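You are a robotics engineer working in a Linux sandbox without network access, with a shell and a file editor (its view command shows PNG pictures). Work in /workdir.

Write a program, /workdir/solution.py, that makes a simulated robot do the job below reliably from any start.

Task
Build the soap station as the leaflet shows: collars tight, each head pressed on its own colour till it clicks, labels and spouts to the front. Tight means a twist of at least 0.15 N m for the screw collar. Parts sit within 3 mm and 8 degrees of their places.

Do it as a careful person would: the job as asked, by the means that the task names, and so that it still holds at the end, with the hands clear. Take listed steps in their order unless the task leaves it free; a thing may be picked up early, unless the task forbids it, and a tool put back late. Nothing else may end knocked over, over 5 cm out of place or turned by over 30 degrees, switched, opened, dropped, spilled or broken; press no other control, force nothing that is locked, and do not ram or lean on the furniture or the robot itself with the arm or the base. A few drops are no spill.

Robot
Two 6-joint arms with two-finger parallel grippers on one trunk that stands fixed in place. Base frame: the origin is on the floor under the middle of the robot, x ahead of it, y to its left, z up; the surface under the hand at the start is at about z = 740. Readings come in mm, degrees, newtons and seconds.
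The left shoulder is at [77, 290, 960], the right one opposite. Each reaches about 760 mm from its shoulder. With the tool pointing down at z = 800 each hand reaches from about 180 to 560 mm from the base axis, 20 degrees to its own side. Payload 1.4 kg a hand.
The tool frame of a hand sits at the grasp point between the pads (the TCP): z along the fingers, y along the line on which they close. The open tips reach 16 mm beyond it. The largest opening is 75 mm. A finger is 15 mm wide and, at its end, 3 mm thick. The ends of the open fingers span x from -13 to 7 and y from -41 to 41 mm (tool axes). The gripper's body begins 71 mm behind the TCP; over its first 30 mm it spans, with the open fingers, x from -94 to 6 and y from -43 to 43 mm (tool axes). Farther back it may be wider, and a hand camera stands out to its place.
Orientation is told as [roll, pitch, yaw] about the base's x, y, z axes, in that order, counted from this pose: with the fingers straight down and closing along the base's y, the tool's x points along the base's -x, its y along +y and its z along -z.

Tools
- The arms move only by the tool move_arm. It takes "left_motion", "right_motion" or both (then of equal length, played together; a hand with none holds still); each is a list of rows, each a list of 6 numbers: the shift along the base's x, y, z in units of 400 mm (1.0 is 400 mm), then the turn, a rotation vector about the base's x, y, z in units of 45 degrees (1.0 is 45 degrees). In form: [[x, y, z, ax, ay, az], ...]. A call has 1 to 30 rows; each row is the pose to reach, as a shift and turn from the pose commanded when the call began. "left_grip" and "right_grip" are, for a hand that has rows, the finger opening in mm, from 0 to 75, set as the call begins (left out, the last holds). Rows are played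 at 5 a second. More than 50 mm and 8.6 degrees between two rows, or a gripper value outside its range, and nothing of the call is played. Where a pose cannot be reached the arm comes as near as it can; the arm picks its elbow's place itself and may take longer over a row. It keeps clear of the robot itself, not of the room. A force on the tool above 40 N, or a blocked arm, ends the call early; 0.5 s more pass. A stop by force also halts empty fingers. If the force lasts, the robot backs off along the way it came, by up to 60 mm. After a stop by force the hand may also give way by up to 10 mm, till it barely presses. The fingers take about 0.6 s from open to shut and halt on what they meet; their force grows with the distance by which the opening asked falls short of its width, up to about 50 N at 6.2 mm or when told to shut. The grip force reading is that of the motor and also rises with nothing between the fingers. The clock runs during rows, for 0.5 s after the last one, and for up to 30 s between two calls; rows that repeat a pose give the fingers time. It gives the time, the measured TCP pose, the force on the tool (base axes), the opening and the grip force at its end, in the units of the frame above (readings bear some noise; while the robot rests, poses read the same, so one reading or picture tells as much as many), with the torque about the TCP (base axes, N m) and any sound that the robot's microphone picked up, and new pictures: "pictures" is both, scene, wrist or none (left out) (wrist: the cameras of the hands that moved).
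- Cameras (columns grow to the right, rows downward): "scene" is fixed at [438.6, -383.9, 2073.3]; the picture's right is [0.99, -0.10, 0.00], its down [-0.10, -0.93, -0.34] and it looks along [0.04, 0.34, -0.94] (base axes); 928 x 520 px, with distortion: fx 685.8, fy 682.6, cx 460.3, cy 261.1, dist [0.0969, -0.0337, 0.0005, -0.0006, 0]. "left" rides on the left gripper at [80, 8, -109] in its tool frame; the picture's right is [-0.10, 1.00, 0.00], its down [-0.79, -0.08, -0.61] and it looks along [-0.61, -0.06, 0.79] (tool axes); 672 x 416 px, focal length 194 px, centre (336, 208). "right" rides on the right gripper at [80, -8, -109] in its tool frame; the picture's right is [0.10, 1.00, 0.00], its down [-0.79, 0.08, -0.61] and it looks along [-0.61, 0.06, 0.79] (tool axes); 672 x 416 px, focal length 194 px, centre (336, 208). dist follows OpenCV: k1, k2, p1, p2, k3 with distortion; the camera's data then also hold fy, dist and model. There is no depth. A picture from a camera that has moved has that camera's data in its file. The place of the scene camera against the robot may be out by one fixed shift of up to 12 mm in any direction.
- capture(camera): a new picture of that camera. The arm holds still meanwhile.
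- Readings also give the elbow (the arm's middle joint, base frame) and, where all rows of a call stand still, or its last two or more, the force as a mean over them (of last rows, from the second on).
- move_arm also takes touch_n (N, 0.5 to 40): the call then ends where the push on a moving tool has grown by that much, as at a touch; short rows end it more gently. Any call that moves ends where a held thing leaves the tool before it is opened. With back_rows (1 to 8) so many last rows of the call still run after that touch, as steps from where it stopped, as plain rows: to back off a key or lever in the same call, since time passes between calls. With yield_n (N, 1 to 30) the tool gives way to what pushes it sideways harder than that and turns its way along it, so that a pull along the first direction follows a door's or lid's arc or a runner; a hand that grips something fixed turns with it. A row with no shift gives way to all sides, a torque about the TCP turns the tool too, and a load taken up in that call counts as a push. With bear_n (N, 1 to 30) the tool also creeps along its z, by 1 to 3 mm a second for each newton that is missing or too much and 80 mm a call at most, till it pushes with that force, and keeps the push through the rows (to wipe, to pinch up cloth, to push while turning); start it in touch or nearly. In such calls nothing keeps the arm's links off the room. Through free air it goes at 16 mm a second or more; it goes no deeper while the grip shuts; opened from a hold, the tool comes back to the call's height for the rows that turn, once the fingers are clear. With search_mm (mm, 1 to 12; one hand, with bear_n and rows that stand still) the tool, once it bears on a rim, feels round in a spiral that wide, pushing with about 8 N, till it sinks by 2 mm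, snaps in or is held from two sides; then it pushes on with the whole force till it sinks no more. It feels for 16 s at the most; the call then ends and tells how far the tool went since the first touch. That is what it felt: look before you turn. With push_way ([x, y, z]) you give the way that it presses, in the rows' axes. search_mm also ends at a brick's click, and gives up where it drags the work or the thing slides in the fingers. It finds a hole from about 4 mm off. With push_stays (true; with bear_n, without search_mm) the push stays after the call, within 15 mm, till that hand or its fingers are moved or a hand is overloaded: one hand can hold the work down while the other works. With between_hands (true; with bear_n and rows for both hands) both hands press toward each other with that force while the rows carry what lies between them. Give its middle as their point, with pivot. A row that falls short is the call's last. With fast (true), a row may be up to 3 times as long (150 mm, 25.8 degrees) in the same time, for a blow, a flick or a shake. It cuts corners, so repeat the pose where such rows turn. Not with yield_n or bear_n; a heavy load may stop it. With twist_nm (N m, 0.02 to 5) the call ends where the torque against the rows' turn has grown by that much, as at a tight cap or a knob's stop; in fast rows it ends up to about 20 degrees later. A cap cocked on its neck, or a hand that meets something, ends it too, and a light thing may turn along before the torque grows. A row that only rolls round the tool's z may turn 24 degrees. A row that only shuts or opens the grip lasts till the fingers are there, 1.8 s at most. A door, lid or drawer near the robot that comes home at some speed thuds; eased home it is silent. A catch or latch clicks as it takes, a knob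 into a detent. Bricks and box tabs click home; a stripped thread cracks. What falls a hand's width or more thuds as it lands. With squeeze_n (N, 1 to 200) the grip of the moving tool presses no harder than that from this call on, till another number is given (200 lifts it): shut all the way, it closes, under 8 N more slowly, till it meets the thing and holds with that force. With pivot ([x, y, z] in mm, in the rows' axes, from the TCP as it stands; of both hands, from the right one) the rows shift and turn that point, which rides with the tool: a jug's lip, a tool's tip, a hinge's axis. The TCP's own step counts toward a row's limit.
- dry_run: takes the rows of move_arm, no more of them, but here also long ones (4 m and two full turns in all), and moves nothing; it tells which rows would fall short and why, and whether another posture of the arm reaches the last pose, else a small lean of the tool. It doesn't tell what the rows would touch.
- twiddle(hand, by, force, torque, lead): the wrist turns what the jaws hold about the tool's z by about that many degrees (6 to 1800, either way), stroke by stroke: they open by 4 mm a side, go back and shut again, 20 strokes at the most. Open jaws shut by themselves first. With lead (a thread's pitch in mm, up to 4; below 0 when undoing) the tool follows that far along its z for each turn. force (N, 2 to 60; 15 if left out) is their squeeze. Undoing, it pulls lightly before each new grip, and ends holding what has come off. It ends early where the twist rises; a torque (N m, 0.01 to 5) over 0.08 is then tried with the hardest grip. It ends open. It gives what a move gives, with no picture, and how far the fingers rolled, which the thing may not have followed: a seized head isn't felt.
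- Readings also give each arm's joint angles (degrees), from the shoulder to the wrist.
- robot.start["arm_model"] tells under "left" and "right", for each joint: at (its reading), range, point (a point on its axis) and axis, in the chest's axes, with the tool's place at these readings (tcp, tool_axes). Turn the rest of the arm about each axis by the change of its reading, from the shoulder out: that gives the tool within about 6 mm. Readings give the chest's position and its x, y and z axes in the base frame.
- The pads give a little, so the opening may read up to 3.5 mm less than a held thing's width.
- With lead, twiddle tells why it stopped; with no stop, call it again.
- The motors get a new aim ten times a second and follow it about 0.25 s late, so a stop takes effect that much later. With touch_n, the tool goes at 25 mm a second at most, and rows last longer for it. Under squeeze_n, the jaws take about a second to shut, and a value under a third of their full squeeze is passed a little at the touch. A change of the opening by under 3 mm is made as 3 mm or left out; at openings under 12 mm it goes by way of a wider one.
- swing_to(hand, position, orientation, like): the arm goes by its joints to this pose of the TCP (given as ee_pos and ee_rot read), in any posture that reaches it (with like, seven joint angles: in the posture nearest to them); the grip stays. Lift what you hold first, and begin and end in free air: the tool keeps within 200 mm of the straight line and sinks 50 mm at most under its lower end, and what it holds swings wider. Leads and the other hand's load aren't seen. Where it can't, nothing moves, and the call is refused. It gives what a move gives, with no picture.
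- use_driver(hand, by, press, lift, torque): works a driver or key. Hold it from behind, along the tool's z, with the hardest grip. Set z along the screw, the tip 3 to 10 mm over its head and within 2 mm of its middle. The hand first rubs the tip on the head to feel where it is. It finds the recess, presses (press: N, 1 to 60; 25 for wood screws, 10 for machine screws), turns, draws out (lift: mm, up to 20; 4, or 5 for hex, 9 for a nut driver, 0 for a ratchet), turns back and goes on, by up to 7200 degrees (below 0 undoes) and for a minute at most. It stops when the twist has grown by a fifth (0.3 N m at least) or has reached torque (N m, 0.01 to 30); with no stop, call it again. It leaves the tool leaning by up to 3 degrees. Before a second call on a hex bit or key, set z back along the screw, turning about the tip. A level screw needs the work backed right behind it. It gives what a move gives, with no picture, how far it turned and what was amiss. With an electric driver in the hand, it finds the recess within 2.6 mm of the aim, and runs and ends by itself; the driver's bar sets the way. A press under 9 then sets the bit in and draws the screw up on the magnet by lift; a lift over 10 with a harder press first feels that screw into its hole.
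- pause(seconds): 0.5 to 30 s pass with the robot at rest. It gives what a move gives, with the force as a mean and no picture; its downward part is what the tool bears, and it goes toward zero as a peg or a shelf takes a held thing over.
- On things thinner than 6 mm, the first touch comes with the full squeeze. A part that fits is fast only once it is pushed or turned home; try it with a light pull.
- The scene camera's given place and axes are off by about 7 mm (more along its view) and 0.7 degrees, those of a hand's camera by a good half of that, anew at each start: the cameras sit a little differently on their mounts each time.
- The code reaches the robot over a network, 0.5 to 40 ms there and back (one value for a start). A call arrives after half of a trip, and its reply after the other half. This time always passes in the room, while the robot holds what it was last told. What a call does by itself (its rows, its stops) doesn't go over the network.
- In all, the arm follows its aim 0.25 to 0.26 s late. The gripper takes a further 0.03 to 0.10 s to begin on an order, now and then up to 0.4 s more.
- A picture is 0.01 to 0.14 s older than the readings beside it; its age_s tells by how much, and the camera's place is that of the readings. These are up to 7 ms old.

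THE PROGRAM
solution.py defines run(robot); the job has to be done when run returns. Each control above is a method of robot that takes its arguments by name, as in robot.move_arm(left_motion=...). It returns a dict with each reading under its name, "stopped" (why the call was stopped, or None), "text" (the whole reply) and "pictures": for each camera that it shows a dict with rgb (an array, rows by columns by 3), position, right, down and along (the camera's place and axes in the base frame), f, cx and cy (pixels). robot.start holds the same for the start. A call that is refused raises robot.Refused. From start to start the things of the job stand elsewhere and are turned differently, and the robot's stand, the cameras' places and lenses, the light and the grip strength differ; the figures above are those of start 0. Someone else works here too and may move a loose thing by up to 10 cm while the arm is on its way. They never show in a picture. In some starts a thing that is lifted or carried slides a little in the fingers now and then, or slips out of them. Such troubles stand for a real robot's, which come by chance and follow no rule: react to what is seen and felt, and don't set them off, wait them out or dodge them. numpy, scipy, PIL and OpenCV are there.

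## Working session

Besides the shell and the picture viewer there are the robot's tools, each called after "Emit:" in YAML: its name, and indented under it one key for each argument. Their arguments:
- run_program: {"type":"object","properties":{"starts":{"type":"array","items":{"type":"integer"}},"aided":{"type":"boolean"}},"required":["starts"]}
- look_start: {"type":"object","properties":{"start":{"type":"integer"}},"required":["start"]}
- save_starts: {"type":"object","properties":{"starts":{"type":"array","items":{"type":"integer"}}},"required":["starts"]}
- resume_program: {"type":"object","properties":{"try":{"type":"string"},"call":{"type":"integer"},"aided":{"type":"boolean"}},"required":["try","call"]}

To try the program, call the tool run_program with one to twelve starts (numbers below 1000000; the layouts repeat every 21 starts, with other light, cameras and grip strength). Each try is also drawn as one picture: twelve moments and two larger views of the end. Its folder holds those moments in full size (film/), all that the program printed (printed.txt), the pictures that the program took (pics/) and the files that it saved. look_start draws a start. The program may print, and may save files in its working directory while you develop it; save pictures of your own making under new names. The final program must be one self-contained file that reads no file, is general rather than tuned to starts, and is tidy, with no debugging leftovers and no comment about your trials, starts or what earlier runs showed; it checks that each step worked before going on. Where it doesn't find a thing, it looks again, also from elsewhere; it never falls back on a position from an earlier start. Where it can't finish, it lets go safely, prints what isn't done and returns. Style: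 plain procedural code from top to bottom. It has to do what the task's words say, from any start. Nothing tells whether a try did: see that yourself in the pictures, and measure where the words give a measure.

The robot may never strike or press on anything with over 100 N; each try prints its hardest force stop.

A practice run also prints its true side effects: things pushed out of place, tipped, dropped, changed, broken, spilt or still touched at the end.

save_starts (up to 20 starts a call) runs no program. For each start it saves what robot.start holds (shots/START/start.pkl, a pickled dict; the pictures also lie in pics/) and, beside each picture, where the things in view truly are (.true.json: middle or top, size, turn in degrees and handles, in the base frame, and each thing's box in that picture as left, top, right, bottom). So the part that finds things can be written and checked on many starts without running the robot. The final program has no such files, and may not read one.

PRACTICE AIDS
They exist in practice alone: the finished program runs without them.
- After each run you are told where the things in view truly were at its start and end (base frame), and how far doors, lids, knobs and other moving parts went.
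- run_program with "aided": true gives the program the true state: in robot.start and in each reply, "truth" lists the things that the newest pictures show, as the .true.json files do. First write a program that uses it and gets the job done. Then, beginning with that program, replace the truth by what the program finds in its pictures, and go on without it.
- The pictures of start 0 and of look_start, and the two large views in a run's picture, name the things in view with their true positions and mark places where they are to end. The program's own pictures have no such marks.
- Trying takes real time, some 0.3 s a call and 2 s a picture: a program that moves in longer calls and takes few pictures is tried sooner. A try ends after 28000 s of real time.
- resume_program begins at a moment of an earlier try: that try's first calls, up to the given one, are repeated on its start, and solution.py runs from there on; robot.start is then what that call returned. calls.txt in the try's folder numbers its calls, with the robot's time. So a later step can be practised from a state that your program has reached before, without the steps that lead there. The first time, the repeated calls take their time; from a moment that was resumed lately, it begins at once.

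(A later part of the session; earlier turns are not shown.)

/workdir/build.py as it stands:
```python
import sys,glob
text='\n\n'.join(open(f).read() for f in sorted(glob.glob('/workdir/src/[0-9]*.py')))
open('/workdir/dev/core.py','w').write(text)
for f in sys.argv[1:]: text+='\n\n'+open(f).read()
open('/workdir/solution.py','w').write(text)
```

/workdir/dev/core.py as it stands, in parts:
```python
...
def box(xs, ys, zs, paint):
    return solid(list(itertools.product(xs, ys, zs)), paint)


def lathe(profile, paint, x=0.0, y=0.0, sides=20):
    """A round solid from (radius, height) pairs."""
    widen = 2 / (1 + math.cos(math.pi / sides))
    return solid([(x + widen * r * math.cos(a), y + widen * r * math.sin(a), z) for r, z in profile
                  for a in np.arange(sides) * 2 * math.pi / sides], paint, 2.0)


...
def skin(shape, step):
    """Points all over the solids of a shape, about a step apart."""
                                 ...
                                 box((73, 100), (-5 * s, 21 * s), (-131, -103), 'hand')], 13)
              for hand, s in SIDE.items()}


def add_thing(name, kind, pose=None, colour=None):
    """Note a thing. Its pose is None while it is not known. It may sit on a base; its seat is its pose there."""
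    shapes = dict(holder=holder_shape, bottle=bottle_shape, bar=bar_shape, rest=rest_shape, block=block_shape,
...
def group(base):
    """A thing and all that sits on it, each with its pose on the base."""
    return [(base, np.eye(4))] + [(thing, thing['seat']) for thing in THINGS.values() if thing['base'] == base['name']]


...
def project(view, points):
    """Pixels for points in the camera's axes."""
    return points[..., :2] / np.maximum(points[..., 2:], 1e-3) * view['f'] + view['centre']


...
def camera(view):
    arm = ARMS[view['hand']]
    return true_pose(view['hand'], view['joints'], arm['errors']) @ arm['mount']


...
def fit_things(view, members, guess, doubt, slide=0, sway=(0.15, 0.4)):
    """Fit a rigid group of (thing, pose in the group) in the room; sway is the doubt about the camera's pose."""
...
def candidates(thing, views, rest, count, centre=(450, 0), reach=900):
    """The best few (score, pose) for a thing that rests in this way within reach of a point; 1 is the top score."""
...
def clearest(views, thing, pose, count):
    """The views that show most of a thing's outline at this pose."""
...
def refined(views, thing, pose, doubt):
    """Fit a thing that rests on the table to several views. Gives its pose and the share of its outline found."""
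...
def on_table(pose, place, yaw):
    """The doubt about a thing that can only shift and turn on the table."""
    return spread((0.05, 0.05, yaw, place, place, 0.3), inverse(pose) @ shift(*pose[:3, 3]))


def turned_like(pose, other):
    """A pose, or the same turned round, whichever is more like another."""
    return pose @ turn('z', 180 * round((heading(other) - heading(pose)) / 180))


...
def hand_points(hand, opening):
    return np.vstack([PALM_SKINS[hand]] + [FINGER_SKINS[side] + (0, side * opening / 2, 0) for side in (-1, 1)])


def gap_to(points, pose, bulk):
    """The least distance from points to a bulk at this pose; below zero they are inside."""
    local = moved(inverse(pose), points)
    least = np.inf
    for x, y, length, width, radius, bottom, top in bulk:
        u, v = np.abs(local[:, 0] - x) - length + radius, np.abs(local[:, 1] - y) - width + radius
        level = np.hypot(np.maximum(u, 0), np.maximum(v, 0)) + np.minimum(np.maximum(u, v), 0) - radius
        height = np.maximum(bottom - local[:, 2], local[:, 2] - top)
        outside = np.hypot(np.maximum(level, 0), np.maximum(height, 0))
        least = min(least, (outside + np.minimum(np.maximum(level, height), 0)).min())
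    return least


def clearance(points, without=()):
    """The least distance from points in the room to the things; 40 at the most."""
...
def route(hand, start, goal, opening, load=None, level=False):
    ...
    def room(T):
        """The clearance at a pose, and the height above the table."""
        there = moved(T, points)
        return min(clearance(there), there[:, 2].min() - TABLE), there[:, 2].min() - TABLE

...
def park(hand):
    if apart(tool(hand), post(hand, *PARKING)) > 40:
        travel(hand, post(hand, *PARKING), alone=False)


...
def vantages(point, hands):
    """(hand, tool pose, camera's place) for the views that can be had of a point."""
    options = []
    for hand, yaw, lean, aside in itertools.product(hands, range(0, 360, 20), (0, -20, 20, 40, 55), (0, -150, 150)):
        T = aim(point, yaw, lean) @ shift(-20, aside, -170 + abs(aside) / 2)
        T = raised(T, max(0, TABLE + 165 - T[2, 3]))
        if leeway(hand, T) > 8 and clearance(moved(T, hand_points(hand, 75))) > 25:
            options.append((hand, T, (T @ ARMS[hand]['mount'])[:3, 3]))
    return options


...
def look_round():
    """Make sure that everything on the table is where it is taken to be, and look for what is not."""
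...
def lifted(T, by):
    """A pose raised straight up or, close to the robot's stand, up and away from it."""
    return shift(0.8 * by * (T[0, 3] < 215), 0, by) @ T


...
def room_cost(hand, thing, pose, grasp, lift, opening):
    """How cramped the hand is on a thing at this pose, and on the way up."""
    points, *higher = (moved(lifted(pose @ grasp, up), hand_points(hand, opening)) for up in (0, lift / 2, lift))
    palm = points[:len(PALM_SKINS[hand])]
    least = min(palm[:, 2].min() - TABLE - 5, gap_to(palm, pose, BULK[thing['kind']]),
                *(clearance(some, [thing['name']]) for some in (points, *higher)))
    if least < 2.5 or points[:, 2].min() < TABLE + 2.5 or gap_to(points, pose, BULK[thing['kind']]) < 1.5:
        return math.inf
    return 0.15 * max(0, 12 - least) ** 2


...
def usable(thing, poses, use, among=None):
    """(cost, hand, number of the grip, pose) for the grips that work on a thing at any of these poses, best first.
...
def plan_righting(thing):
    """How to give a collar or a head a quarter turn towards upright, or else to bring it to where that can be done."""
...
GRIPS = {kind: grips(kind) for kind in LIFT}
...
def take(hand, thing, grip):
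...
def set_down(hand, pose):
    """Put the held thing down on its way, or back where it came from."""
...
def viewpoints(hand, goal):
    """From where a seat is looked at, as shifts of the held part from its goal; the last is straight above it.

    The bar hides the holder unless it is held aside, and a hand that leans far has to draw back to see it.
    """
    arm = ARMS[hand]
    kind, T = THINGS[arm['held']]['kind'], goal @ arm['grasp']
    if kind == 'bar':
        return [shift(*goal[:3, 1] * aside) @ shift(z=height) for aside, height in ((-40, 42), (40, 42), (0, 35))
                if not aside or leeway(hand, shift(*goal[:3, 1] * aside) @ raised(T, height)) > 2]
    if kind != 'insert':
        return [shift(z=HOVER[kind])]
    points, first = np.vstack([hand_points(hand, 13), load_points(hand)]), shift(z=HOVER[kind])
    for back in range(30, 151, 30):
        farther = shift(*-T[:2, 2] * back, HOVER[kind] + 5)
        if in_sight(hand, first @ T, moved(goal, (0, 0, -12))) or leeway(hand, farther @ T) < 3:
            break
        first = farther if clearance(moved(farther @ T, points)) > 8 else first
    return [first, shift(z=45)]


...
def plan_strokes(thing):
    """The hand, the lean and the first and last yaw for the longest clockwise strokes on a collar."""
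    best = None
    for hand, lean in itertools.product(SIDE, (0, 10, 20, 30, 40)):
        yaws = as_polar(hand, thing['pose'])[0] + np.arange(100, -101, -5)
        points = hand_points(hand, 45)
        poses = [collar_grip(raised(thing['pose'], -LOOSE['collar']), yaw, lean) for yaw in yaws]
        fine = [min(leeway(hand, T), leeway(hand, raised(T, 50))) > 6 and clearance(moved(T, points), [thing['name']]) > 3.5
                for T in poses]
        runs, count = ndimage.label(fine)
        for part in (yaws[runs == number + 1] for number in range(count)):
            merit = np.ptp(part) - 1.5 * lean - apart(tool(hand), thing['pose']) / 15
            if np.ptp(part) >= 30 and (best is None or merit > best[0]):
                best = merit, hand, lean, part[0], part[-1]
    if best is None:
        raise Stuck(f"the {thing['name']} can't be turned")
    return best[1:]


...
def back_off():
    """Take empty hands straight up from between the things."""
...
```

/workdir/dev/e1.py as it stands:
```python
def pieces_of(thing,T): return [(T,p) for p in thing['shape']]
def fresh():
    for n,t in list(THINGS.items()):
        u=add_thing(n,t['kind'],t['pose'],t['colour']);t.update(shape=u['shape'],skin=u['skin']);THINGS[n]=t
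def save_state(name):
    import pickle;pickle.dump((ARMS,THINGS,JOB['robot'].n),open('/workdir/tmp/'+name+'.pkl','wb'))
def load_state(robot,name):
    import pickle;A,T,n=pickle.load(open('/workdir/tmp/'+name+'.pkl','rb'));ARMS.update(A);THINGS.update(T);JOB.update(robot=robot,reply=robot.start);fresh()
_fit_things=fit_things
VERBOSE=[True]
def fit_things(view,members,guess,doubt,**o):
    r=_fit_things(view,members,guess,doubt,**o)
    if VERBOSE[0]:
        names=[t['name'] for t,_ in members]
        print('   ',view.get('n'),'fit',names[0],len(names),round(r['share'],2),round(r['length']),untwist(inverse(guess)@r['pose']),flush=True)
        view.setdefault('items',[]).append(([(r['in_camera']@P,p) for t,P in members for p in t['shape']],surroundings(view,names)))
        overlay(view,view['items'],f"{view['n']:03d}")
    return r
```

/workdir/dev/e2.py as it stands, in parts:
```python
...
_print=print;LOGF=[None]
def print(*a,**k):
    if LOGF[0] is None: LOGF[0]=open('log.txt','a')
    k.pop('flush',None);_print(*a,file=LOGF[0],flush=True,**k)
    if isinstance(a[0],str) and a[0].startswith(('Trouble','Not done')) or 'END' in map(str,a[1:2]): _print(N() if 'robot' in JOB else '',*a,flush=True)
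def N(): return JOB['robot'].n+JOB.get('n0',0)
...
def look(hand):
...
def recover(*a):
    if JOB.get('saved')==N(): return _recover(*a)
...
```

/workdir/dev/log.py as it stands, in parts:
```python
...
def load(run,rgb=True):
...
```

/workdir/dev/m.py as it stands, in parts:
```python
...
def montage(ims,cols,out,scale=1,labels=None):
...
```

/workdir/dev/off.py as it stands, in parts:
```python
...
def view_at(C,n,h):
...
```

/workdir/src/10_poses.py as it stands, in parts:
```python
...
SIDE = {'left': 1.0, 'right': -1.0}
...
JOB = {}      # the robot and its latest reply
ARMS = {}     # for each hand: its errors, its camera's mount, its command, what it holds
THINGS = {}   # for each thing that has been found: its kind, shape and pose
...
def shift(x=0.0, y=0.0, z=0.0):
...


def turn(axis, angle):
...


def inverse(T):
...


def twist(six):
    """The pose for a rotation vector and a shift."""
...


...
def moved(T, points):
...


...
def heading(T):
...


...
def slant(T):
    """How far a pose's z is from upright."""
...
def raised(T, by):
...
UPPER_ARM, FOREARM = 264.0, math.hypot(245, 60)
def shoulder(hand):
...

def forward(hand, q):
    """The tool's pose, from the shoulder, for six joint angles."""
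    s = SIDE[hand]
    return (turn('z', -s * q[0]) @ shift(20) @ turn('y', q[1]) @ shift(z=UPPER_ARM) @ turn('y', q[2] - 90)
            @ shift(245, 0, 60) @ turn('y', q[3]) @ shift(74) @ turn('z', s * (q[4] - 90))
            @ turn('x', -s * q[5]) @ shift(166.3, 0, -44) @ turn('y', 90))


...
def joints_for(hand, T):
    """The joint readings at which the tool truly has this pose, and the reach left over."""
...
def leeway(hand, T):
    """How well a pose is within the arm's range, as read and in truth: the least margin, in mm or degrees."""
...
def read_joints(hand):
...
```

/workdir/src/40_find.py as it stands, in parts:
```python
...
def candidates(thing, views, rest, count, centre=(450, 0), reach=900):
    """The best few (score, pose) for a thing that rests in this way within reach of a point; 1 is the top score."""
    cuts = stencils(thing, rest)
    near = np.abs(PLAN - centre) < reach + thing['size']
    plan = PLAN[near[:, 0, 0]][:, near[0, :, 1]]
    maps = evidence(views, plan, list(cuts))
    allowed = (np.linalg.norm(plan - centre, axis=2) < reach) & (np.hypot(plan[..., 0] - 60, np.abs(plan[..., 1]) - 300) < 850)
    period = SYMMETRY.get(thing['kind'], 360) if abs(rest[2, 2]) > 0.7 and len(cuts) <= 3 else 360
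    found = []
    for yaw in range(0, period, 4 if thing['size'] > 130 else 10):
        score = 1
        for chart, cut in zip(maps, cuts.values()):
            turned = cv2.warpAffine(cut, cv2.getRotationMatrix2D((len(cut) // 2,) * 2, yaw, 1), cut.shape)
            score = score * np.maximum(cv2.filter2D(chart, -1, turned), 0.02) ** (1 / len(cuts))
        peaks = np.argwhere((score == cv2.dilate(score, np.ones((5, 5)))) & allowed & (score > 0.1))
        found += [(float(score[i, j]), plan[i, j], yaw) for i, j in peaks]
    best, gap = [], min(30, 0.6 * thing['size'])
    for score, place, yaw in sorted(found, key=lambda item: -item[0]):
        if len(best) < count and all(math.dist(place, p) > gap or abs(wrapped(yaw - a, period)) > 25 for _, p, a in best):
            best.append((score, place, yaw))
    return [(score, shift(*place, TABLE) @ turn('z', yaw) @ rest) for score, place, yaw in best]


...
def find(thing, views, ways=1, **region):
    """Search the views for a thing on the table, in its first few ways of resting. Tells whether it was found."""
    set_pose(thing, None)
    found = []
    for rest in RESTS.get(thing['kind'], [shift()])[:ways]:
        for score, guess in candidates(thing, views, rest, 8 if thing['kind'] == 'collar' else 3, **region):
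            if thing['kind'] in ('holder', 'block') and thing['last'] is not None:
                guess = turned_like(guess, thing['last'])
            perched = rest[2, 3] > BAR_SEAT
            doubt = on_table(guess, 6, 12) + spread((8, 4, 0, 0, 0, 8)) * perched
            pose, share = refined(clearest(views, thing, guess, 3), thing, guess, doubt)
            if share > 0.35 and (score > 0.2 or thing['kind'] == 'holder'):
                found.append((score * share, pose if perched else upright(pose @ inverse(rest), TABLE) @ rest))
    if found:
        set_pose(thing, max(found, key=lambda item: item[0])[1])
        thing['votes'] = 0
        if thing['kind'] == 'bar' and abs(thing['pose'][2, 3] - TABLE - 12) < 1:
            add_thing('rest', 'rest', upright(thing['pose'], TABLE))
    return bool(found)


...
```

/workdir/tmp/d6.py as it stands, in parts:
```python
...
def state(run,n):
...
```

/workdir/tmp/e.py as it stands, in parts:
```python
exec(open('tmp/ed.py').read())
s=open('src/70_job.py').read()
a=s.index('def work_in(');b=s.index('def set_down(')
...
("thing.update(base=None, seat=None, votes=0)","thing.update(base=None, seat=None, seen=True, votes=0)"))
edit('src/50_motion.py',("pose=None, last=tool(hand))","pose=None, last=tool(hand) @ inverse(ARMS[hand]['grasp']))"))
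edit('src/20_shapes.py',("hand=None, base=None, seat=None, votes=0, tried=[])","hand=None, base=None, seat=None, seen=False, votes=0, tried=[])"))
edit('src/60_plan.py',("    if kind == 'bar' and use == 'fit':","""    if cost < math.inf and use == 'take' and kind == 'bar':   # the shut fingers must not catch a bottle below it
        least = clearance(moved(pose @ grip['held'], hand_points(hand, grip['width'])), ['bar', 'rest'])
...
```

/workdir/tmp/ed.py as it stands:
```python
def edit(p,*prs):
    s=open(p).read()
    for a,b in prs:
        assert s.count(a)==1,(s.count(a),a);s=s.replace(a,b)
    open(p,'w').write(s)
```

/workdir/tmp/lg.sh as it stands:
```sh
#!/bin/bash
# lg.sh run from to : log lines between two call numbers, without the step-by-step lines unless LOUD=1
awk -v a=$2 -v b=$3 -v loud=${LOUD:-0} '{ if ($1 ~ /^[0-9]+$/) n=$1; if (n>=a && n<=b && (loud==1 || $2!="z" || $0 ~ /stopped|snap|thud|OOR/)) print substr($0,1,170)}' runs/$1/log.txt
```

```bash
cd /workdir && python tmp/rd.py 051_start234 $((1194-280)) $((1224-280)) | grep -v "pic age\|pause\|capture" | cut -c1-190; ls runs/051_start234/im | tail -120 | head -40 | tr '\n' ' '; python dev/m.py tmp/m.png 2 1.0 runs/051_start234/im/$((1197-280))_left.png runs/051_start234/im/$((1204-280))_left.png runs/051_start234/im/$((1218-280))_left.png runs/051_start234/im/$((1222-280))_left.png
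```

```text
914 move_arm {'right_motion': 17}  
    2042.0 [286.2, -430.2, 997.9] [-0.9, 0.5, -26.8] [-29.0, 7.7, 0.0, 92.4, 80.4, 90.9, -2.2] [-1.8, 0.9, -1.4] [-0.03, 0.04, -0.04] 74.8 last row [  54.1 -403.3   92.8   17.6   37.3  -10.1
915 move_arm {'left_motion': 20, 'left_grip': 49.0}  
    2047.0 [303.4, 65.1, 807.2] [1.2, 42.2, 34.7] [23.2, 52.5, 0.0, 88.8, 65.5, 56.1, 49.1] [-5.1, 12.3, 8.8] [0.09, 0.19, -0.01] 48.0 last row [  13.8 -368.3 -200.4  -20.3   34.2    4.6]
918 move_arm {'left_motion': 6}  
    2049.9 [313.3, 61.6, 781.6] [-3.7, 39.8, 31.8] [23.0, 54.5, 0.0, 89.9, 58.0, 56.0, 49.1] [0.3, 14.6, 13.7] [-0.06, -0.19, -0.01] 48.0 last row [ -4.8  -1.  -23.6  -0.    0.1  -0.1]
919 move_arm {'left_motion': 4}  
    2051.2 [313.2, 61.8, 779.2] [-3.8, 39.8, 31.7] [22.9, 54.8, 0.0, 89.9, 57.7, 56.0, 49.1] [-0.8, 15.0, 13.7] [0.0, -0.2, 0.0] 48.0 last row [-0. -0. -3.  0. -0. -0.]
920 move_arm {'left_motion': 4}  
    2052.5 [311.0, 60.4, 773.1] [-4.8, 39.7, 31.1] [23.2, 55.0, 0.0, 91.1, 55.5, 55.6, 49.2] [1.4, 18.9, 15.8] [-0.09, -0.31, -0.03] 48.0 last row [-9.2 -1.8 -4.7  0.3  1.  -0.5]
921 move_arm {'left_motion': 4}  
    2053.8 [292.4, 57.0, 765.5] [0.2, 42.4, 32.5] [25.1, 57.8, 0.0, 90.2, 58.3, 55.5, 49.2] [0.5, 7.9, 5.4] [0.08, -0.26, -0.03] 48.0 last row [-2.8 -1.1 -3.8  0.5  1.2 -0.5]
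922 move_arm {'left_motion': 4}  
    2055.2 [292.4, 57.2, 765.3] [0.3, 42.4, 32.6] [25.0, 57.8, 0.0, 90.2, 58.3, 55.5, 49.2] [1.4, 7.8, 7.3] [0.19, -0.44, -0.06] 48.0 last row [ 1.1  0.6 -2.2 -0.  -0.1  0. ]
925 move_arm {'left_motion': 4}  
    2057.6 [289.0, 57.9, 768.3] [1.0, 42.7, 32.9] [25.2, 57.3, 0.0, 90.7, 58.9, 55.5, 49.2] [3.5, 6.9, -1.0] [-0.09, -0.14, -0.04] 48.0 last row [-1.2 -1.   8.1 -0.   0.1  0.1]
926 move_arm {'left_motion': 4}  
    2058.9 [288.6, 58.2, 768.8] [1.4, 42.9, 33.2] [25.2, 57.4, 0.0, 90.6, 59.3, 55.5, 49.2] [1.6, 6.1, 1.0] [-0.05, -0.06, -0.01] 48.0 last row [-0. -0. -3.  0. -0. -0.]
927 move_arm {'left_motion': 4}  
    2060.3 [289.0, 58.1, 767.1] [1.5, 42.9, 33.3] [25.1, 57.7, 0.0, 90.4, 59.2, 55.5, 49.3] [1.4, 6.5, 3.3] [0.04, 0.02, 0.02] 48.0 last row [ 2.4 -0.6 -2.5 -0.2 -0.4  0.1]
928 move_arm {'left_motion': 4}  
    2061.6 [289.6, 58.1, 768.0] [2.0, 43.2, 33.7] [25.1, 58.0, 0.0, 89.8, 60.0, 55.4, 49.2] [3.9, 7.2, 7.7] [0.33, -1.17, 0.47] 47.7 last row [ 2.2 -0.5 -2.9 -0.2 -0.4  0.1]
929 move_arm {'left_motion': 4}  
    2062.9 [289.9, 57.9, 767.9] [2.4, 43.4, 34.0] [25.1, 58.4, 0.0, 89.3, 60.5, 55.4, 49.2] [-3.0, 8.1, 14.4] [0.43, -1.48, 0.47] 47.5 last row [ 1.9 -0.5 -4.1 -0.2 -0.5  0.1]
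932 move_arm {'left_motion': 4}  
    2065.3 [289.2, 57.8, 770.4] [1.7, 43.1, 33.5] [25.1, 57.5, 0.0, 90.1, 60.0, 55.4, 49.2] [7.1, 4.5, -4.6] [-0.01, 0.06, -0.05] 48.0 last row [ 0.  -1.4 13.1 -0.3  0.   0. ]
933 move_arm {'left_motion': 4}  
    2066.7 [289.1, 57.8, 769.9] [1.8, 43.2, 33.6] [25.2, 57.6, 0.0, 90.0, 60.0, 55.4, 49.2] [-0.5, 8.1, 1.0] [0.08, 0.04, -0.03] 48.0 last row [-0. -0. -3.  0. -0. -0.]
934 move_arm {'left_motion': 4}  
    2068.0 [291.1, 56.5, 768.4] [1.3, 43.2, 33.3] [25.1, 58.0, 0.0, 89.6, 59.7, 55.1, 49.3] [4.2, 6.5, 1.3] [0.12, -0.21, 0.16] 48.0 last row [ 2.1 -1.1 -2.5 -0.3 -0.5  0.1]
935 move_arm {'left_motion': 4}  
    2069.3 [291.1, 56.4, 768.1] [1.3, 43.2, 33.4] [25.1, 58.1, 0.0, 89.6, 59.7, 55.1, 49.3] [-2.0, 7.5, 5.6] [0.17, -0.36, 0.09] 48.0 last row [ 1.1 -0.4 -2.9 -0.2 -0.4  0.1]
936 move_arm {'left_motion': 4}  
    2070.7 [291.2, 56.4, 767.3] [1.3, 43.3, 33.5] [25.1, 58.3, 0.0, 89.4, 59.8, 55.1, 49.3] [-3.6, 9.8, 9.6] [0.45, -0.98, 0.31] 47.7 last row [ 1.1 -0.4 -3.8 -0.2 -0.4  0. ]
939 move_arm {'left_motion': 6, 'squeeze_n': 35, 'left_grip': 0.0}  
    2074.1 [292.3, 54.6, 767.1] [0.3, 43.4, 32.9] [25.1, 58.3, 0.0, 89.4, 59.2, 54.5, 49.1] [-2.9, 8.6, 10.4] [0.44, -0.96, 0.23] 31.2 last row [0. 0. 0. 0. 0. 0.]
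940 move_arm {'left_motion': 6}  
    2075.8 [294.7, 53.8, 797.8] [0.1, 43.3, 32.9] [25.1, 53.9, 0.0, 89.4, 63.4, 54.5, 49.2] [4.8, 4.6, -4.6] [0.04, 0.06, -0.01] 31.2 last row [-0.7 -1.  39.7 -0.   1.1  0.1]
943 move_arm {'left_motion': 16}  
    2081.0 [410.7, 116.5, 882.0] [0.4, -2.2, -0.2] [25.4, 37.2, 0.0, 77.1, 63.8, 91.3, 25.2] [5.9, -4.2, 0.7] [0.01, 0.08, 0.02] 31.2 last row [118.7  69.   83.8  13.6 -44.4 -30.9]
944 move_arm {'left_motion': 16}  
    2084.8 [564.6, 210.1, 792.3] [0.5, -46.6, -31.0] [5.9, 40.2, 0.0, 105.9, -10.1, 72.5, -17.8] [-4.0, 0.6, 1.8] [0.02, 0.06, 0.03] 31.2 last row [156.2  90.8 -90.2 -12.1 -43.3 -29.2]
321_right.png 325_right.png 327_right.png 330_right.png 337_right.png 343_right.png 349_right.png 362_right.png 378_right.png 382_right.png 385_right.png 392_right.png 396_right.png 399_right.png 411_right.png 427_right.png 431_right.png 434_right.png 441_right.png 445_right.png 448_right.png 460_right.png 476_right.png 480_right.png 482_right.png 484_right.png 486_right.png 496_right.png 502_left.png 505_left.png 508_left.png 511_left.png 514_left.png 517_left.png 520_left.png 523_left.png 526_left.png 529_right.png 532_right.png 535_right.png 
```

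View /workdir/tmp/m.png

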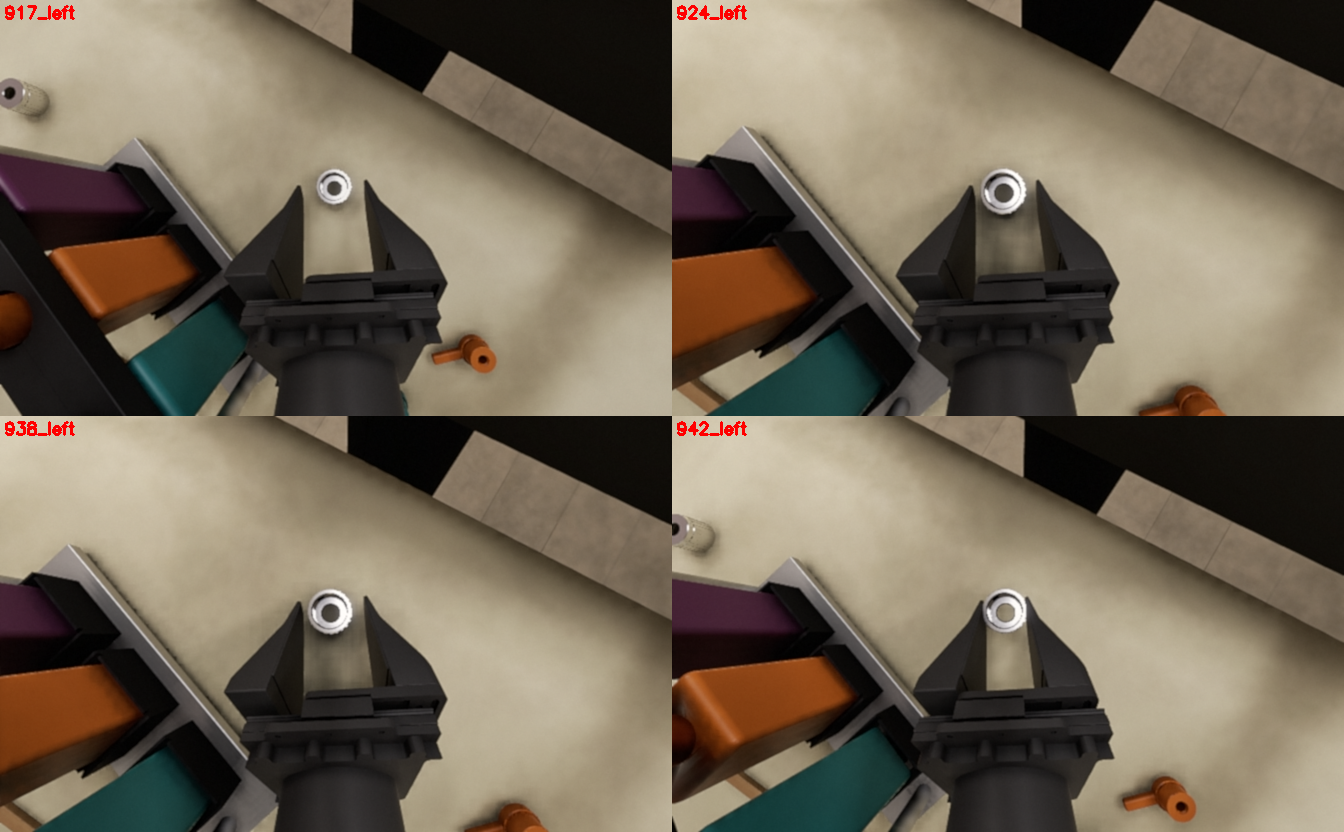

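```bash
cd /workdir && cat > tmp/q.py <<'EOF'
exec(open('/workdir/tmp/d6.py').read().split('if __name__')[0]);VERBOSE[0]=False;fit_things=_fit_things
def frames(hand,q):
    s=SIDE[hand];e=ARMS[hand]['errors'];q=q+e[:6];A=shoulder(hand)@twist(e[6:12])@turn('z',-s*q[0])@shift(20)@turn('y',q[1])@shift(z=UPPER_ARM)@turn('y',q[2]-90)
    B=A@shift(245,0,60)@turn('y',q[3]);W=B@shift(74);return A,B,W,W@turn('z',s*(q[4]-90))@turn('x',-s*q[5])@shift(166.3,0,-44)@turn('y',90)
ims=[]
for run,n0,ns in (('runs/050_start250',509,((538,'left'),(886,'right'),(650,'left'))),):
  C=load(run)
  for n,h in ns:
    state(run,n);v=view_at(C,n-n0,h);o='left' if h=='right' else 'right';A,B,W,T=frames(o,read_joints(o));E=inverse(camera(v));print(read_joints(o))
    c=project(v,moved(E,W[:3,3])).astype(int);x0,y0=c-60;sc=7
    im=cv2.resize(np.ascontiguousarray((255*(v['rgb'][y0:y0+120,x0:x0+120,::-1]/255)**.55).astype(np.uint8)),None,fx=sc,fy=sc,interpolation=cv2.INTER_CUBIC)
    P=lambda F,p:tuple(((project(v,moved(E@F,p))-[x0,y0]+.5)*sc).astype(int))
    for F,p,G,r,col in((A,(0,0,0),B,(0,0,0),(0,255,0)),(B,(0,0,0),W,(0,0,0),(0,255,255)),(W,(0,0,0),W,(0,0,80),(0,0,255)),(W,(0,0,0),T,(44,0,0),(255,0,0)),(B,(0,-50,0),B,(0,50,0),(255,0,255))): cv2.line(im,P(F,p),P(G,r),col,2)
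    ims.append(im)
montage(ims,3,'tmp/m.png')
run='runs/051_start234';C=load(run,False);state(run,1193)
for n in (915,918,920,921):
    JOB['reply']=C[n][3];A,B,W,T=frames('left',read_joints('left'));H=inverse(THINGS['holder']['pose'])
    print(n,'W',moved(H@W,(0,0,0)),'motor',moved(H@W,(0,0,80)),'B',moved(H@B,(0,0,0)),'clear',clearance(moved(T,hand_points('left',49)),['collar 3']))
EOF
python tmp/q.py
```

```text
[-29.    8.   91.9  81.6  88.9  -1.9]
[-30.    8.3  91.1  81.8  89.1  -0.2]
[-28.9   8.   91.9  81.7  89.   -1.9]
915 W [160.2  70.4 157.9] motor [153.   -1.8 124.2] B [156.7  39.5 225. ] clear 25.451166532800006
918 W [161.2  67.7 138.2] motor [154.   -6.9 110.2] B [158.3  42.  207.5] clear 10.868154892223577
920 W [160.3  70.6 129.7] motor [152.7  -4.3 102.8] B [157.3  45.9 199.4] clear 6.89569117608106
921 W [147.9  75.9 115.6] motor [138.2   3.6  82.6] B [143.4  45.7 183. ] clear 11.89529366253413
```

View /workdir/tmp/m.png

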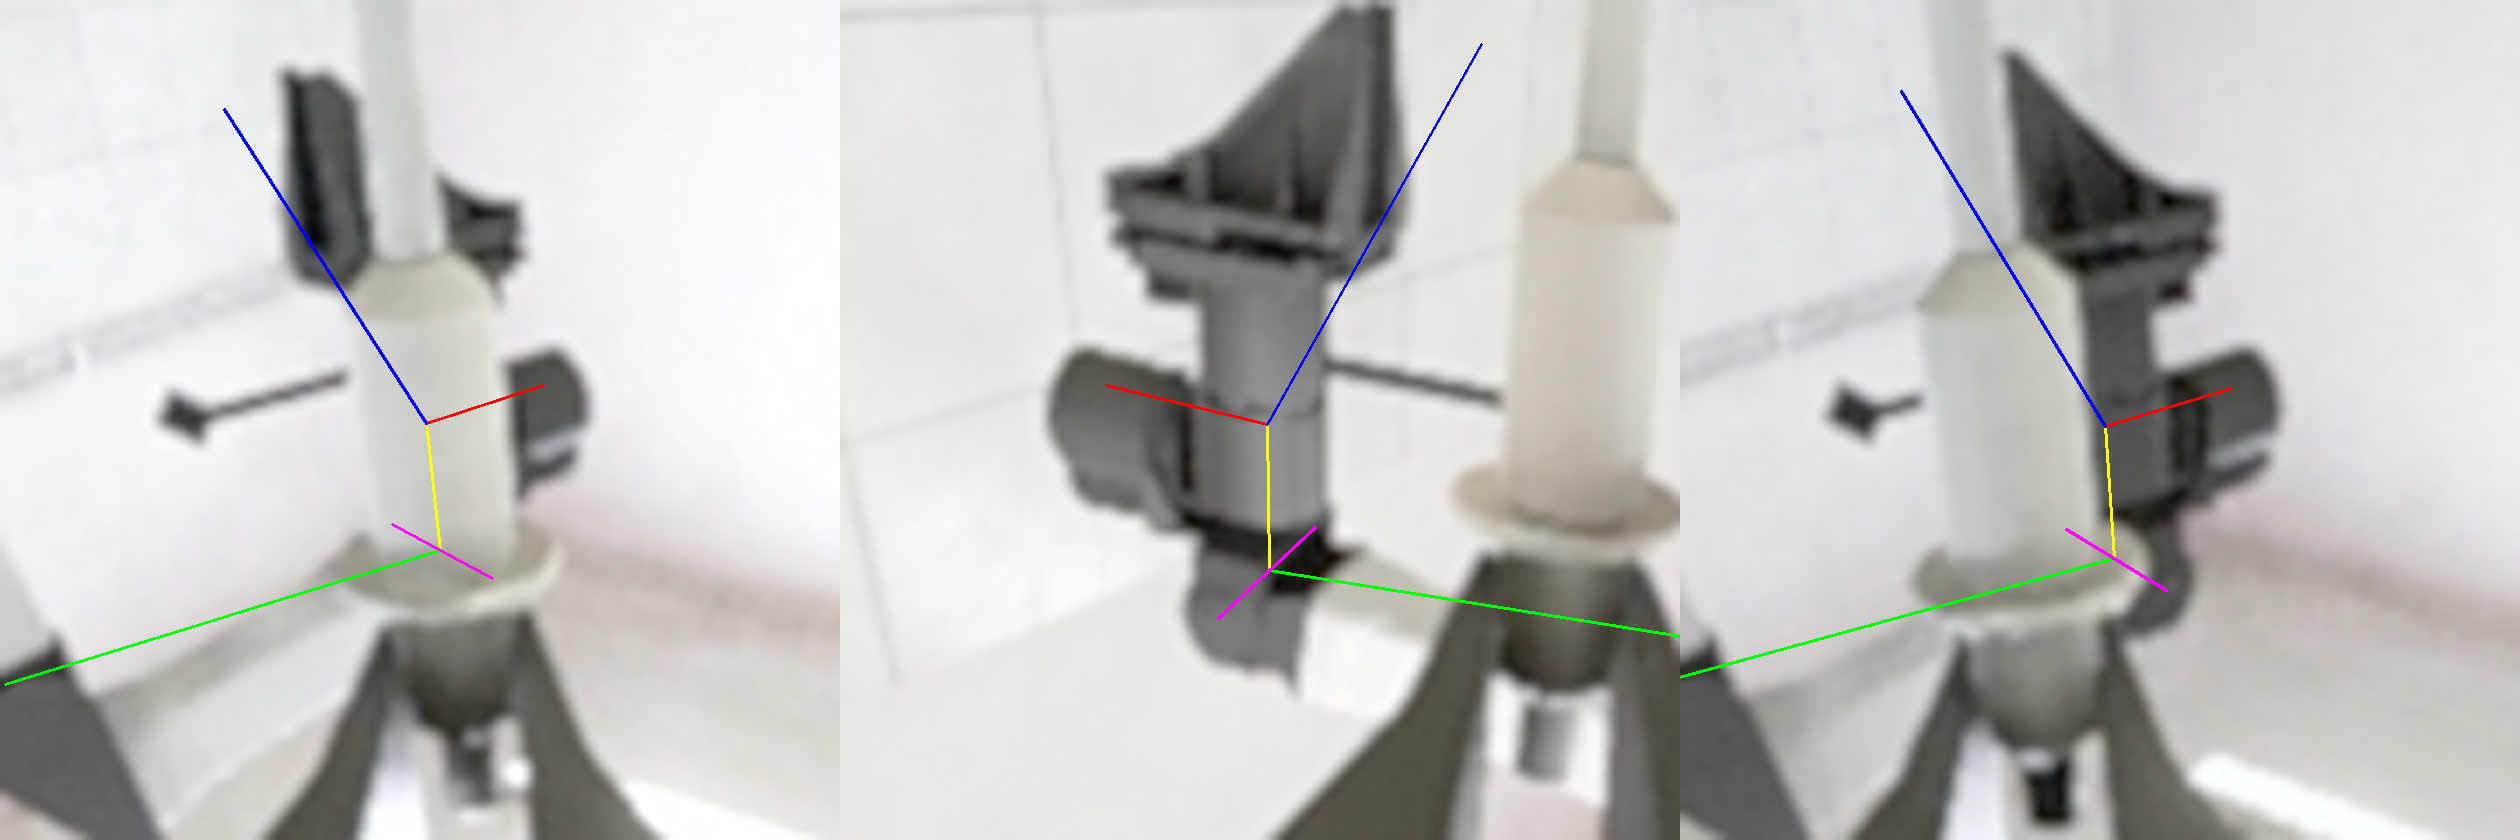

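```bash
cd /workdir && cp -r src tmp/src_v8 && grep -n "hand_points\|load_points\|PALM_SKINS" src/*.py | cut -c1-170 && python - <<'EOF'
exec(open('tmp/ed.py').read())
edit('src/10_poses.py',
('''def forward(hand, q):
    """The tool's pose, from the shoulder, for six joint angles."""
    s = SIDE[hand]
    return (turn('z', -s * q[0]) @ shift(20) @ turn('y', q[1]) @ shift(z=UPPER_ARM) @ turn('y', q[2] - 90)
            @ shift(245, 0, 60) @ turn('y', q[3]) @ shift(74) @ turn('z', s * (q[4] - 90))
            @ turn('x', -s * q[5]) @ shift(166.3, 0, -44) @ turn('y', 90))
''','''def from_wrist(hand, q):
    """The tool's pose from the middle of the wrist."""
    s = SIDE[hand]
    return turn('z', s * (q[4] - 90)) @ turn('x', -s * q[5]) @ shift(166.3, 0, -44) @ turn('y', 90)


def forward(hand, q):
    """The tool's pose, from the shoulder, for six joint angles."""
    return (turn('z', -SIDE[hand] * q[0]) @ shift(20) @ turn('y', q[1]) @ shift(z=UPPER_ARM) @ turn('y', q[2] - 90)
            @ shift(245, 0, 60) @ turn('y', q[3]) @ shift(74) @ from_wrist(hand, q))
'''))
edit('src/20_shapes.py',
('''              for hand, s in SIDE.items()}
''','''              for hand, s in SIDE.items()}
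WRIST_SKIN = np.vstack([skin([lathe([(32, 25), (32, 91)], 'hand', sides=10)], 13),
                        moved(shift(-74) @ turn('x', 90), skin([lathe([(35, -38), (35, 38)], 'hand', sides=10)], 15))])
FOREARM_SKIN = skin([box((-200, -30), (-28, 28), (-28, 28), 'hand')], 18)
'''))
edit('src/50_motion.py',
('''def gap_to(points''','''def arm_points(hand, T, points):
    """Points in the room, for the tool at this pose: first the given ones, in its axes, then some on the wrist and forearm."""
    q = joints_for(hand, T)[0] + ARMS[hand]['errors'][:6]
    wrist = T @ inverse(from_wrist(hand, q))
    return np.vstack([moved(T, points), moved(wrist, WRIST_SKIN), moved(wrist @ shift(-74) @ turn('y', -q[3]), FOREARM_SKIN)])


def gap_to(points'''),
('''there = moved(T, points)''','''there = arm_points(hand, T, points)'''))
edit('src/55_survey.py',('clearance(moved(T, hand_points(hand, 75))) > 25','clearance(arm_points(hand, T, hand_points(hand, 75))) > 25'))
edit('src/60_plan.py',('(moved(lifted(pose @ grasp, up), hand_points(hand, opening)) for up in (0, lift / 2, lift))',
 '(arm_points(hand, lifted(pose @ grasp, up), hand_points(hand, opening)) for up in (0, lift / 2, lift))'))
edit('src/70_job.py',('clearance(moved(farther @ T, points))','clearance(arm_points(hand, farther @ T, points))'),
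('''        fine = [min(leeway(hand, T), leeway(hand, raised(T, 50))) > 6 and clearance(moved(T, points), [thing['name']]) > 3.5
                for T in poses]''','''        fine = [min(leeway(hand, T), leeway(hand, raised(T, 50))) > 6
                and clearance(arm_points(hand, T, points), [thing['name']]) > 3.5 for T in poses]'''))
EOF
python build.py && python - <<'EOF'
exec(open('/workdir/dev/core.py').read());print(len(WRIST_SKIN),len(FOREARM_SKIN),len(hand_points('left',30)))
EOF
(timeout 560 python tmp/pl.py 0 > tmp/pl_c0.out 2>&1 & timeout 560 python tmp/pl.py 1 > tmp/pl_c1.out 2>&1; wait) ; diff <(cat tmp/pl_b0.out tmp/pl_b1.out | sort -n | sed 's/ [0-9]* s$//') <(cat tmp/pl_c0.out tmp/pl_c1.out | sort -n| sed 's/ [0-9]* s$//') | grep '^[<>]' | cut -c1-220; awk '{printf "%s ", $(NF-1)}' tmp/pl_c0.out
```

```text
src/20_shapes.py:169:PALM_SKINS = {hand: skin(PALM + [box((-15, 75), (3 * s, 13 * s), (-131, -117), 'hand'),
src/50_motion.py:3:def hand_points(hand, opening):
src/50_motion.py:4:    return np.vstack([PALM_SKINS[hand]] + [FINGER_SKINS[side] + (0, side * opening / 2, 0) for side in (-1, 1)])
src/50_motion.py:60:    points = hand_points(hand, opening) if load is None else np.vstack([hand_points(hand, opening), load])
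src/50_motion.py:248:def load_points(hand):
src/50_motion.py:277:    poses = route(hand, tool(hand), goal, opening, load_points(hand), level)
src/55_survey.py:28:        if leeway(hand, T) > 8 and clearance(moved(T, hand_points(hand, 75))) > 25:
src/60_plan.py:74:    points, *higher = (moved(lifted(pose @ grasp, up), hand_points(hand, opening)) for up in (0, lift / 2, lift))
src/60_plan.py:75:    palm = points[:len(PALM_SKINS[hand])]
src/60_plan.py:95:        least = clearance(moved(pose @ grip['held'], hand_points(hand, grip['width'])), ['bar', 'rest'])
src/60_plan.py:152:    near = gap_to(moved(T, hand_points(hand, opening)), np.eye(4), BULK['stand']) < 60
src/70_job.py:223:    points, first = np.vstack([hand_points(hand, 13), load_points(hand)]), shift(z=HOVER[kind])
src/70_job.py:324:        points = hand_points(hand, 45)
256 178 1118
30 35 28 28 25 28 30 37 30 22 29 
```

```bash
cd /workdir; cat > tmp/q.py <<'EOF'
exec(open('/workdir/tmp/d6.py').read().split('if __name__')[0]);VERBOSE[0]=False;fit_things=_fit_things
for run,n0,st,a,b in (('runs/051_start234',280,1242,1242,1310),('runs/050_start250',509,1381,1381,1447)):
  C=load(run);state(run,st);thing=THINGS['holder']
  views=[view_at(C,n,kw['camera']) for n,name,kw,r in C if a<n+n0<b and name=='capture'];print(len(views),thing['last'][:2,3])
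  for score,g in candidates(thing,views,shift(),4):
    g=turned_like(g,thing['last']);vs=clearest(views,thing,g,3)
    p,s=refined(vs,thing,g,on_table(g,6,12));print('  ',g[:2,3],round(heading(g)),p[:2,3].round(),round(heading(p)),f'{score:.2f} {s:.2f}',[round(fit_things(v,group(thing),p,on_table(p,1,1))['share'],2) for v in vs])
EOF
python tmp/q.py
```

```text
21 [439.1 -31.3]
   [424. -44.] 80 [431. -51.] 73 0.18 0.21 [0.26, 0.35, 0.29]
20 [352.2  22.7]
   [356.  24.] -36 [352.  23.] -36 0.12 0.40 [0.35, 0.39, 0.49]
```

```bash
cd /workdir && python - <<'EOF'
exec(open('tmp/ed.py').read())
edit('src/40_find.py',('(score > 0.1))','(score > 0.05))'),
("""            if share > 0.35 and (score > 0.2 or thing['kind'] == 'holder'):""","""            if share > 0.28 if thing['kind'] == 'holder' else share > 0.35 and score > 0.2:"""))
EOF
python build.py; cat >> tmp/q.py <<'EOF'
  print('  moved copies')
  for d in ((0,60,0),(75,0,0),(-75,0,0),(0,0,180)):
    g=thing['last']@shift(*d[:2])@turn('z',d[2]);p,s=refined(clearest(views,thing,g,3),thing,g,on_table(g,6,12));print('  ',d,f'{s:.2f}')
EOF
python tmp/q.py; grep -l "search holder" runs/*/log.txt
```

```text
21 [439.1 -31.3]
   [424. -44.] 80 [431. -51.] 73 0.18 0.21 [0.26, 0.35, 0.29]
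   [428. -48.] 52 [429. -49.] 50 0.08 0.07 [0.06, 0.07, 0.08]
   [392. -52.] 104 [392. -47.] 104 0.06 0.06 [0.06, 0.05, 0.09]
   [ 392. -192.] 76 [ 387. -192.] 73 0.06 0.10 [0.1, 0.09, 0.11]
  moved copies
   (0, 60, 0) 0.03
   (75, 0, 0) 0.09
   (-75, 0, 0) 0.10
   (0, 0, 180) 0.10
20 [352.2  22.7]
   [356.  24.] -36 [352.  23.] -36 0.12 0.40 [0.35, 0.39, 0.49]
   [352.  28.] -8 [348.  24.] -6 0.06 0.08 [0.08, 0.06, 0.09]
   [336.   0.] -36 [352.  23.] -36 0.06 0.25 [0.35, 0.48, 0.49]
   [360.  24.] -64 [351.  21.] -63 0.05 0.08 [0.09, 0.08, 0.08]
  moved copies
   (0, 60, 0) 0.03
   (75, 0, 0) 0.20
   (-75, 0, 0) 0.14
   (0, 0, 180) 0.29
runs/027_start68/log.txt
runs/027_start73/log.txt
runs/027_start77/log.txt
runs/027_start81/log.txt
runs/032_start111/log.txt
runs/033_start135/log.txt
runs/033_start141/log.txt
runs/033_start142/log.txt
runs/033_start143/log.txt
runs/033_start146/log.txt
runs/039_start210/log.txt
runs/045_start231/log.txt
runs/045_start234/log.txt
runs/046_start231/log.txt
runs/046_start250/log.txt
runs/050_start250/log.txt
runs/051_start234/log.txt
```

```bash
cd /workdir && echo '{"try":"runs/051_start234","call":1125}' > tmp/resume.json; python build.py dev/aid.py dev/e1.py dev/e2.py; ls runs/051_start234/state_11*
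```

```text
runs/051_start234/state_1107.pkl
runs/051_start234/state_1125.pkl
```

Emit:
resume_program:
  try: "runs/051_start234"
  call: 1125
  aided: true

```text
start 234: the program ran to its end; ended at 2381 s after 283 calls; force stops 0; side effects: none; picture: runs/052_start234/film.png
truly, at the start (base frame, mm): soap station holder middle [439.0, -32.0, 799.0], turned 72.0 degrees; locking bar middle [570.0, -50.0, 757.0], turned -90.0 degrees; soap bottle middle [595.0, 186.0, 799.0], turned -100.0 degrees; pump insert middle [640.0, -260.0, 808.0], turned -102.0 degrees; lotion bottle middle [651.0, 54.0, 799.0], turned 68.0 degrees; pump insert middle [628.0, -319.0, 808.0], turned -102.0 degrees; gel bottle middle [239.0, 215.0, 799.0], turned -109.0 degrees; pump insert middle [616.0, -377.0, 808.0], turned -102.0 degrees; screw collar middle [372.0, -231.0, 749.0], turned 165.0 degrees; pump head middle [467.0, 152.0, 749.0], turned -103.0 degrees; screw collar middle [467.0, -300.0, 749.0], turned -83.0 degrees; pump head middle [512.0, 222.0, 749.0], turned -105.0 degrees; screw collar middle [361.0, -325.0, 749.0], turned -77.0 degrees; pump head middle [382.0, 312.0, 749.0], turned 141.0 degrees
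truly, at the end (base frame, mm): soap station holder middle [439.0, -32.0, 799.0], turned 72.0 degrees; locking bar middle [440.0, -31.0, 848.0], turned -108.0 degrees; soap bottle middle [361.0, -422.0, 799.0], turned 29.0 degrees; pump insert middle [417.0, -103.0, 815.0], turned -97.0 degrees; lotion bottle middle [439.0, -31.0, 811.0], turned 72.0 degrees; pump insert middle [440.0, -30.0, 838.0], turned -96.0 degrees; gel bottle middle [462.0, 39.0, 811.0], turned 72.0 degrees; pump insert middle [462.0, 40.0, 838.0], turned -152.0 degrees; screw collar middle [307.0, 95.0, 749.0], turned -121.0 degrees; pump head middle [463.0, -340.0, 749.0], turned -136.0 degrees; screw collar middle [462.0, 39.0, 868.0], turned -97.0 degrees; pump head middle [365.0, 244.0, 749.0], turned -133.0 degrees; screw collar middle [387.0, -287.0, 749.0], turned -63.0 degrees; pump head middle [434.0, 205.0, 749.0], turned 151.0 degrees; pump holder middle [628.0, -319.0, 790.0], turned -102.0 degrees
1211 Trouble: the purple bottle does not sit right
1294 Trouble: the right hand does not get to its place
1327 Trouble: the right hand does not get to its place
1391 Trouble: the right hand does not get to its place
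1391 Not done: the bottle for the purple pocket could not be fitted, and the steps after it are left
1408 1408 END 2381 s; fitted 7
```

```bash
cd /workdir && tmp/lg.sh 052_start234 1205 1400 | grep -v "fit \|HELD" | cut -c1-200 | head -50; cat > tmp/q.py <<'EOF'
import sys;sys.path.insert(0,'dev')
from log import load
C=load('runs/052_start234',False)
for n in (1293,1294,1327):
    c=C[n-1125];print(n,c[1],[l for l in c[3]['text'].split('\n') if not l.startswith(('left_','chest','right_contact','right_torque','right_gr','right_op','truth'))][:9])
EOF
python tmp/q.py | cut -c1-700
```

```text
Trouble: the purple bottle does not sit right
1212 state 2062 s cpu 12
1212 look_round 
1266 search purple bottle
1277 make_sure_of_front purple bottle
1278 take right purple bottle w48 [-31.2 262.4 815.9   1.9  10.    0. ] in thing [ 0. 10.  0.]
    1282 TRUE soap bottle on holder [-431.8   21.6] foot 0.0 yaw -101 tilt 0
1282 take_stock 
1282 check_label 
    1289 TRUE soap bottle on holder [-431.8   21.6] foot 0.0 yaw -101 tilt 0
    1293 TRUE soap bottle on holder [-430.9   21.9] foot 69.0 yaw -101 tilt 0
1293 line_up [ 28.9 407.4 825.8  43.7   9.4   0.1]
Trouble: the right hand does not get to its place
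1294 state 2194 s cpu 20
1294 set_down 
    1298 TRUE soap bottle on holder [-431.8   21.6] foot 71.0 yaw -100 tilt 1
1298 lower 
1309 let_go 
1312 take right purple bottle w48 [-30.9 262.5 813.9   2.   10.5   0. ] in thing [ 0. 10.  0.]
    1315 TRUE soap bottle on holder [-433.1   22.3] foot 0.0 yaw -101 tilt 0
1315 take_stock 
1315 check_label 
    1322 TRUE soap bottle on holder [-433.1   22.3] foot 0.0 yaw -101 tilt 0
    1326 TRUE soap bottle on holder [-431.8   21.6] foot 68.0 yaw -101 tilt 0
1326 line_up [ 28.9 407.7 826.5  43.5   9.5  -0. ]
Trouble: the right hand does not get to its place
1327 state 2246 s cpu 24
1327 set_down 
    1331 TRUE soap bottle on holder [-434.7   20.7] foot 67.0 yaw -101 tilt 2
1331 lower 
1342 let_go 
1346 take right purple bottle w48 [-31.1 263.8 814.  -87.9  -0.    0.6] in thing [-90.  -0.   0.]
    1349 TRUE soap bottle on holder [-433.7   21. ] foot 0.0 yaw -101 tilt 0
1349 take_stock 
1349 check_label 
    1356 TRUE soap bottle on holder [-433.7   21. ] foot 0.0 yaw -101 tilt 0
    1360 TRUE soap bottle on holder [-432.8   21.3] foot 69.0 yaw -101 tilt 0
1360 set_down 
    1363 TRUE soap bottle on holder [-397.5  -45.1] foot 72.0 yaw -43 tilt 1
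1363 lower 
1373 let_go 
1375 state 2319 s cpu 28
1375 take right purple bottle w48 [-22.5 320.  814.1  52.5  40.    0. ] in thing [ 0. 40.  0.]
    1378 TRUE soap bottle on holder [-396.3  -42.5] foot 0.0 yaw -42 tilt 0
1378 take_stock 
1378 check_label 
    1385 TRUE soap bottle on holder [-396.3  -42.5] foot 0.0 yaw -42 tilt 0
    1389 TRUE soap bottle on holder [-395.   -43.2] foot 69.0 yaw -42 tilt 0
1389 line_up [ 28.6 405.1 825.3  43.8  39.5  -0. ]
Trouble: the right hand does not get to its place
1293 capture ['taken']
1294 move_arm ['time_s: 2193.6', 'right_ee_pos: [455.9, -114.5, 870.8]', 'right_ee_rot: [-9.5, -6.3, 78.2]', 'right_joint angles: [30.0, 35.6, 0.0, 82.7, 50.4, 91.6, -47.8]', 'right_elbow: [210.1, -213.0, 1175.0]', "right joints allow a turn about the tool's z of: [170.0, -70.0]"]
1327 move_arm ['time_s: 2245.7', 'right_ee_pos: [455.4, -115.7, 871.0]', 'right_ee_rot: [-9.9, -6.2, 78.3]', 'right_joint angles: [30.0, 35.1, 0.0, 83.6, 49.8, 92.0, -47.9]', 'right_elbow: [209.0, -214.0, 1176.1]', "right joints allow a turn about the tool's z of: [170.0, -70.0]"]
```

```bash
cd /workdir && cat > dev/x2.py <<'EOF'
def EXPERIMENT(robot):
    "right the flipped heads"
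    look_round()
    for name in ('orange head','teal head','purple head','collar 3'):
        thing=THINGS[name];bumped=False
        for step in range(6):
            try:
                recover(thing['kind'],shift(),bumped);bumped=False
                if slant(thing['pose'])<45:
                    takes=usable(thing,[thing['pose']],'take');_,hand,number,_=takes[0]
                    take(hand,thing,GRIPS[thing['kind']][number]);set_down(hand,thing['pose']);_print(N(),name,'upright and retaken');break
                plan=plan_righting(thing);thing['pose']=plan['start'];take(plan['hand'],thing,plan['grip']);set_down(plan['hand'],plan['goal']);look(plan['hand'])
                _print(N(),name,'now at',thing['pose'][:3,3].round(),round(slant(thing['pose'])))
            except Trouble as e: _print(N(),name,e);bumped=bool(JOB['reply']['stopped']);back_off()
    park('left');park('right')
EOF
echo '{"try":"runs/048_start234","call":280}' > tmp/resume.json; python build.py dev/aid.py dev/e1.py dev/e2.py dev/x2.py
```

```text
(no output)
```

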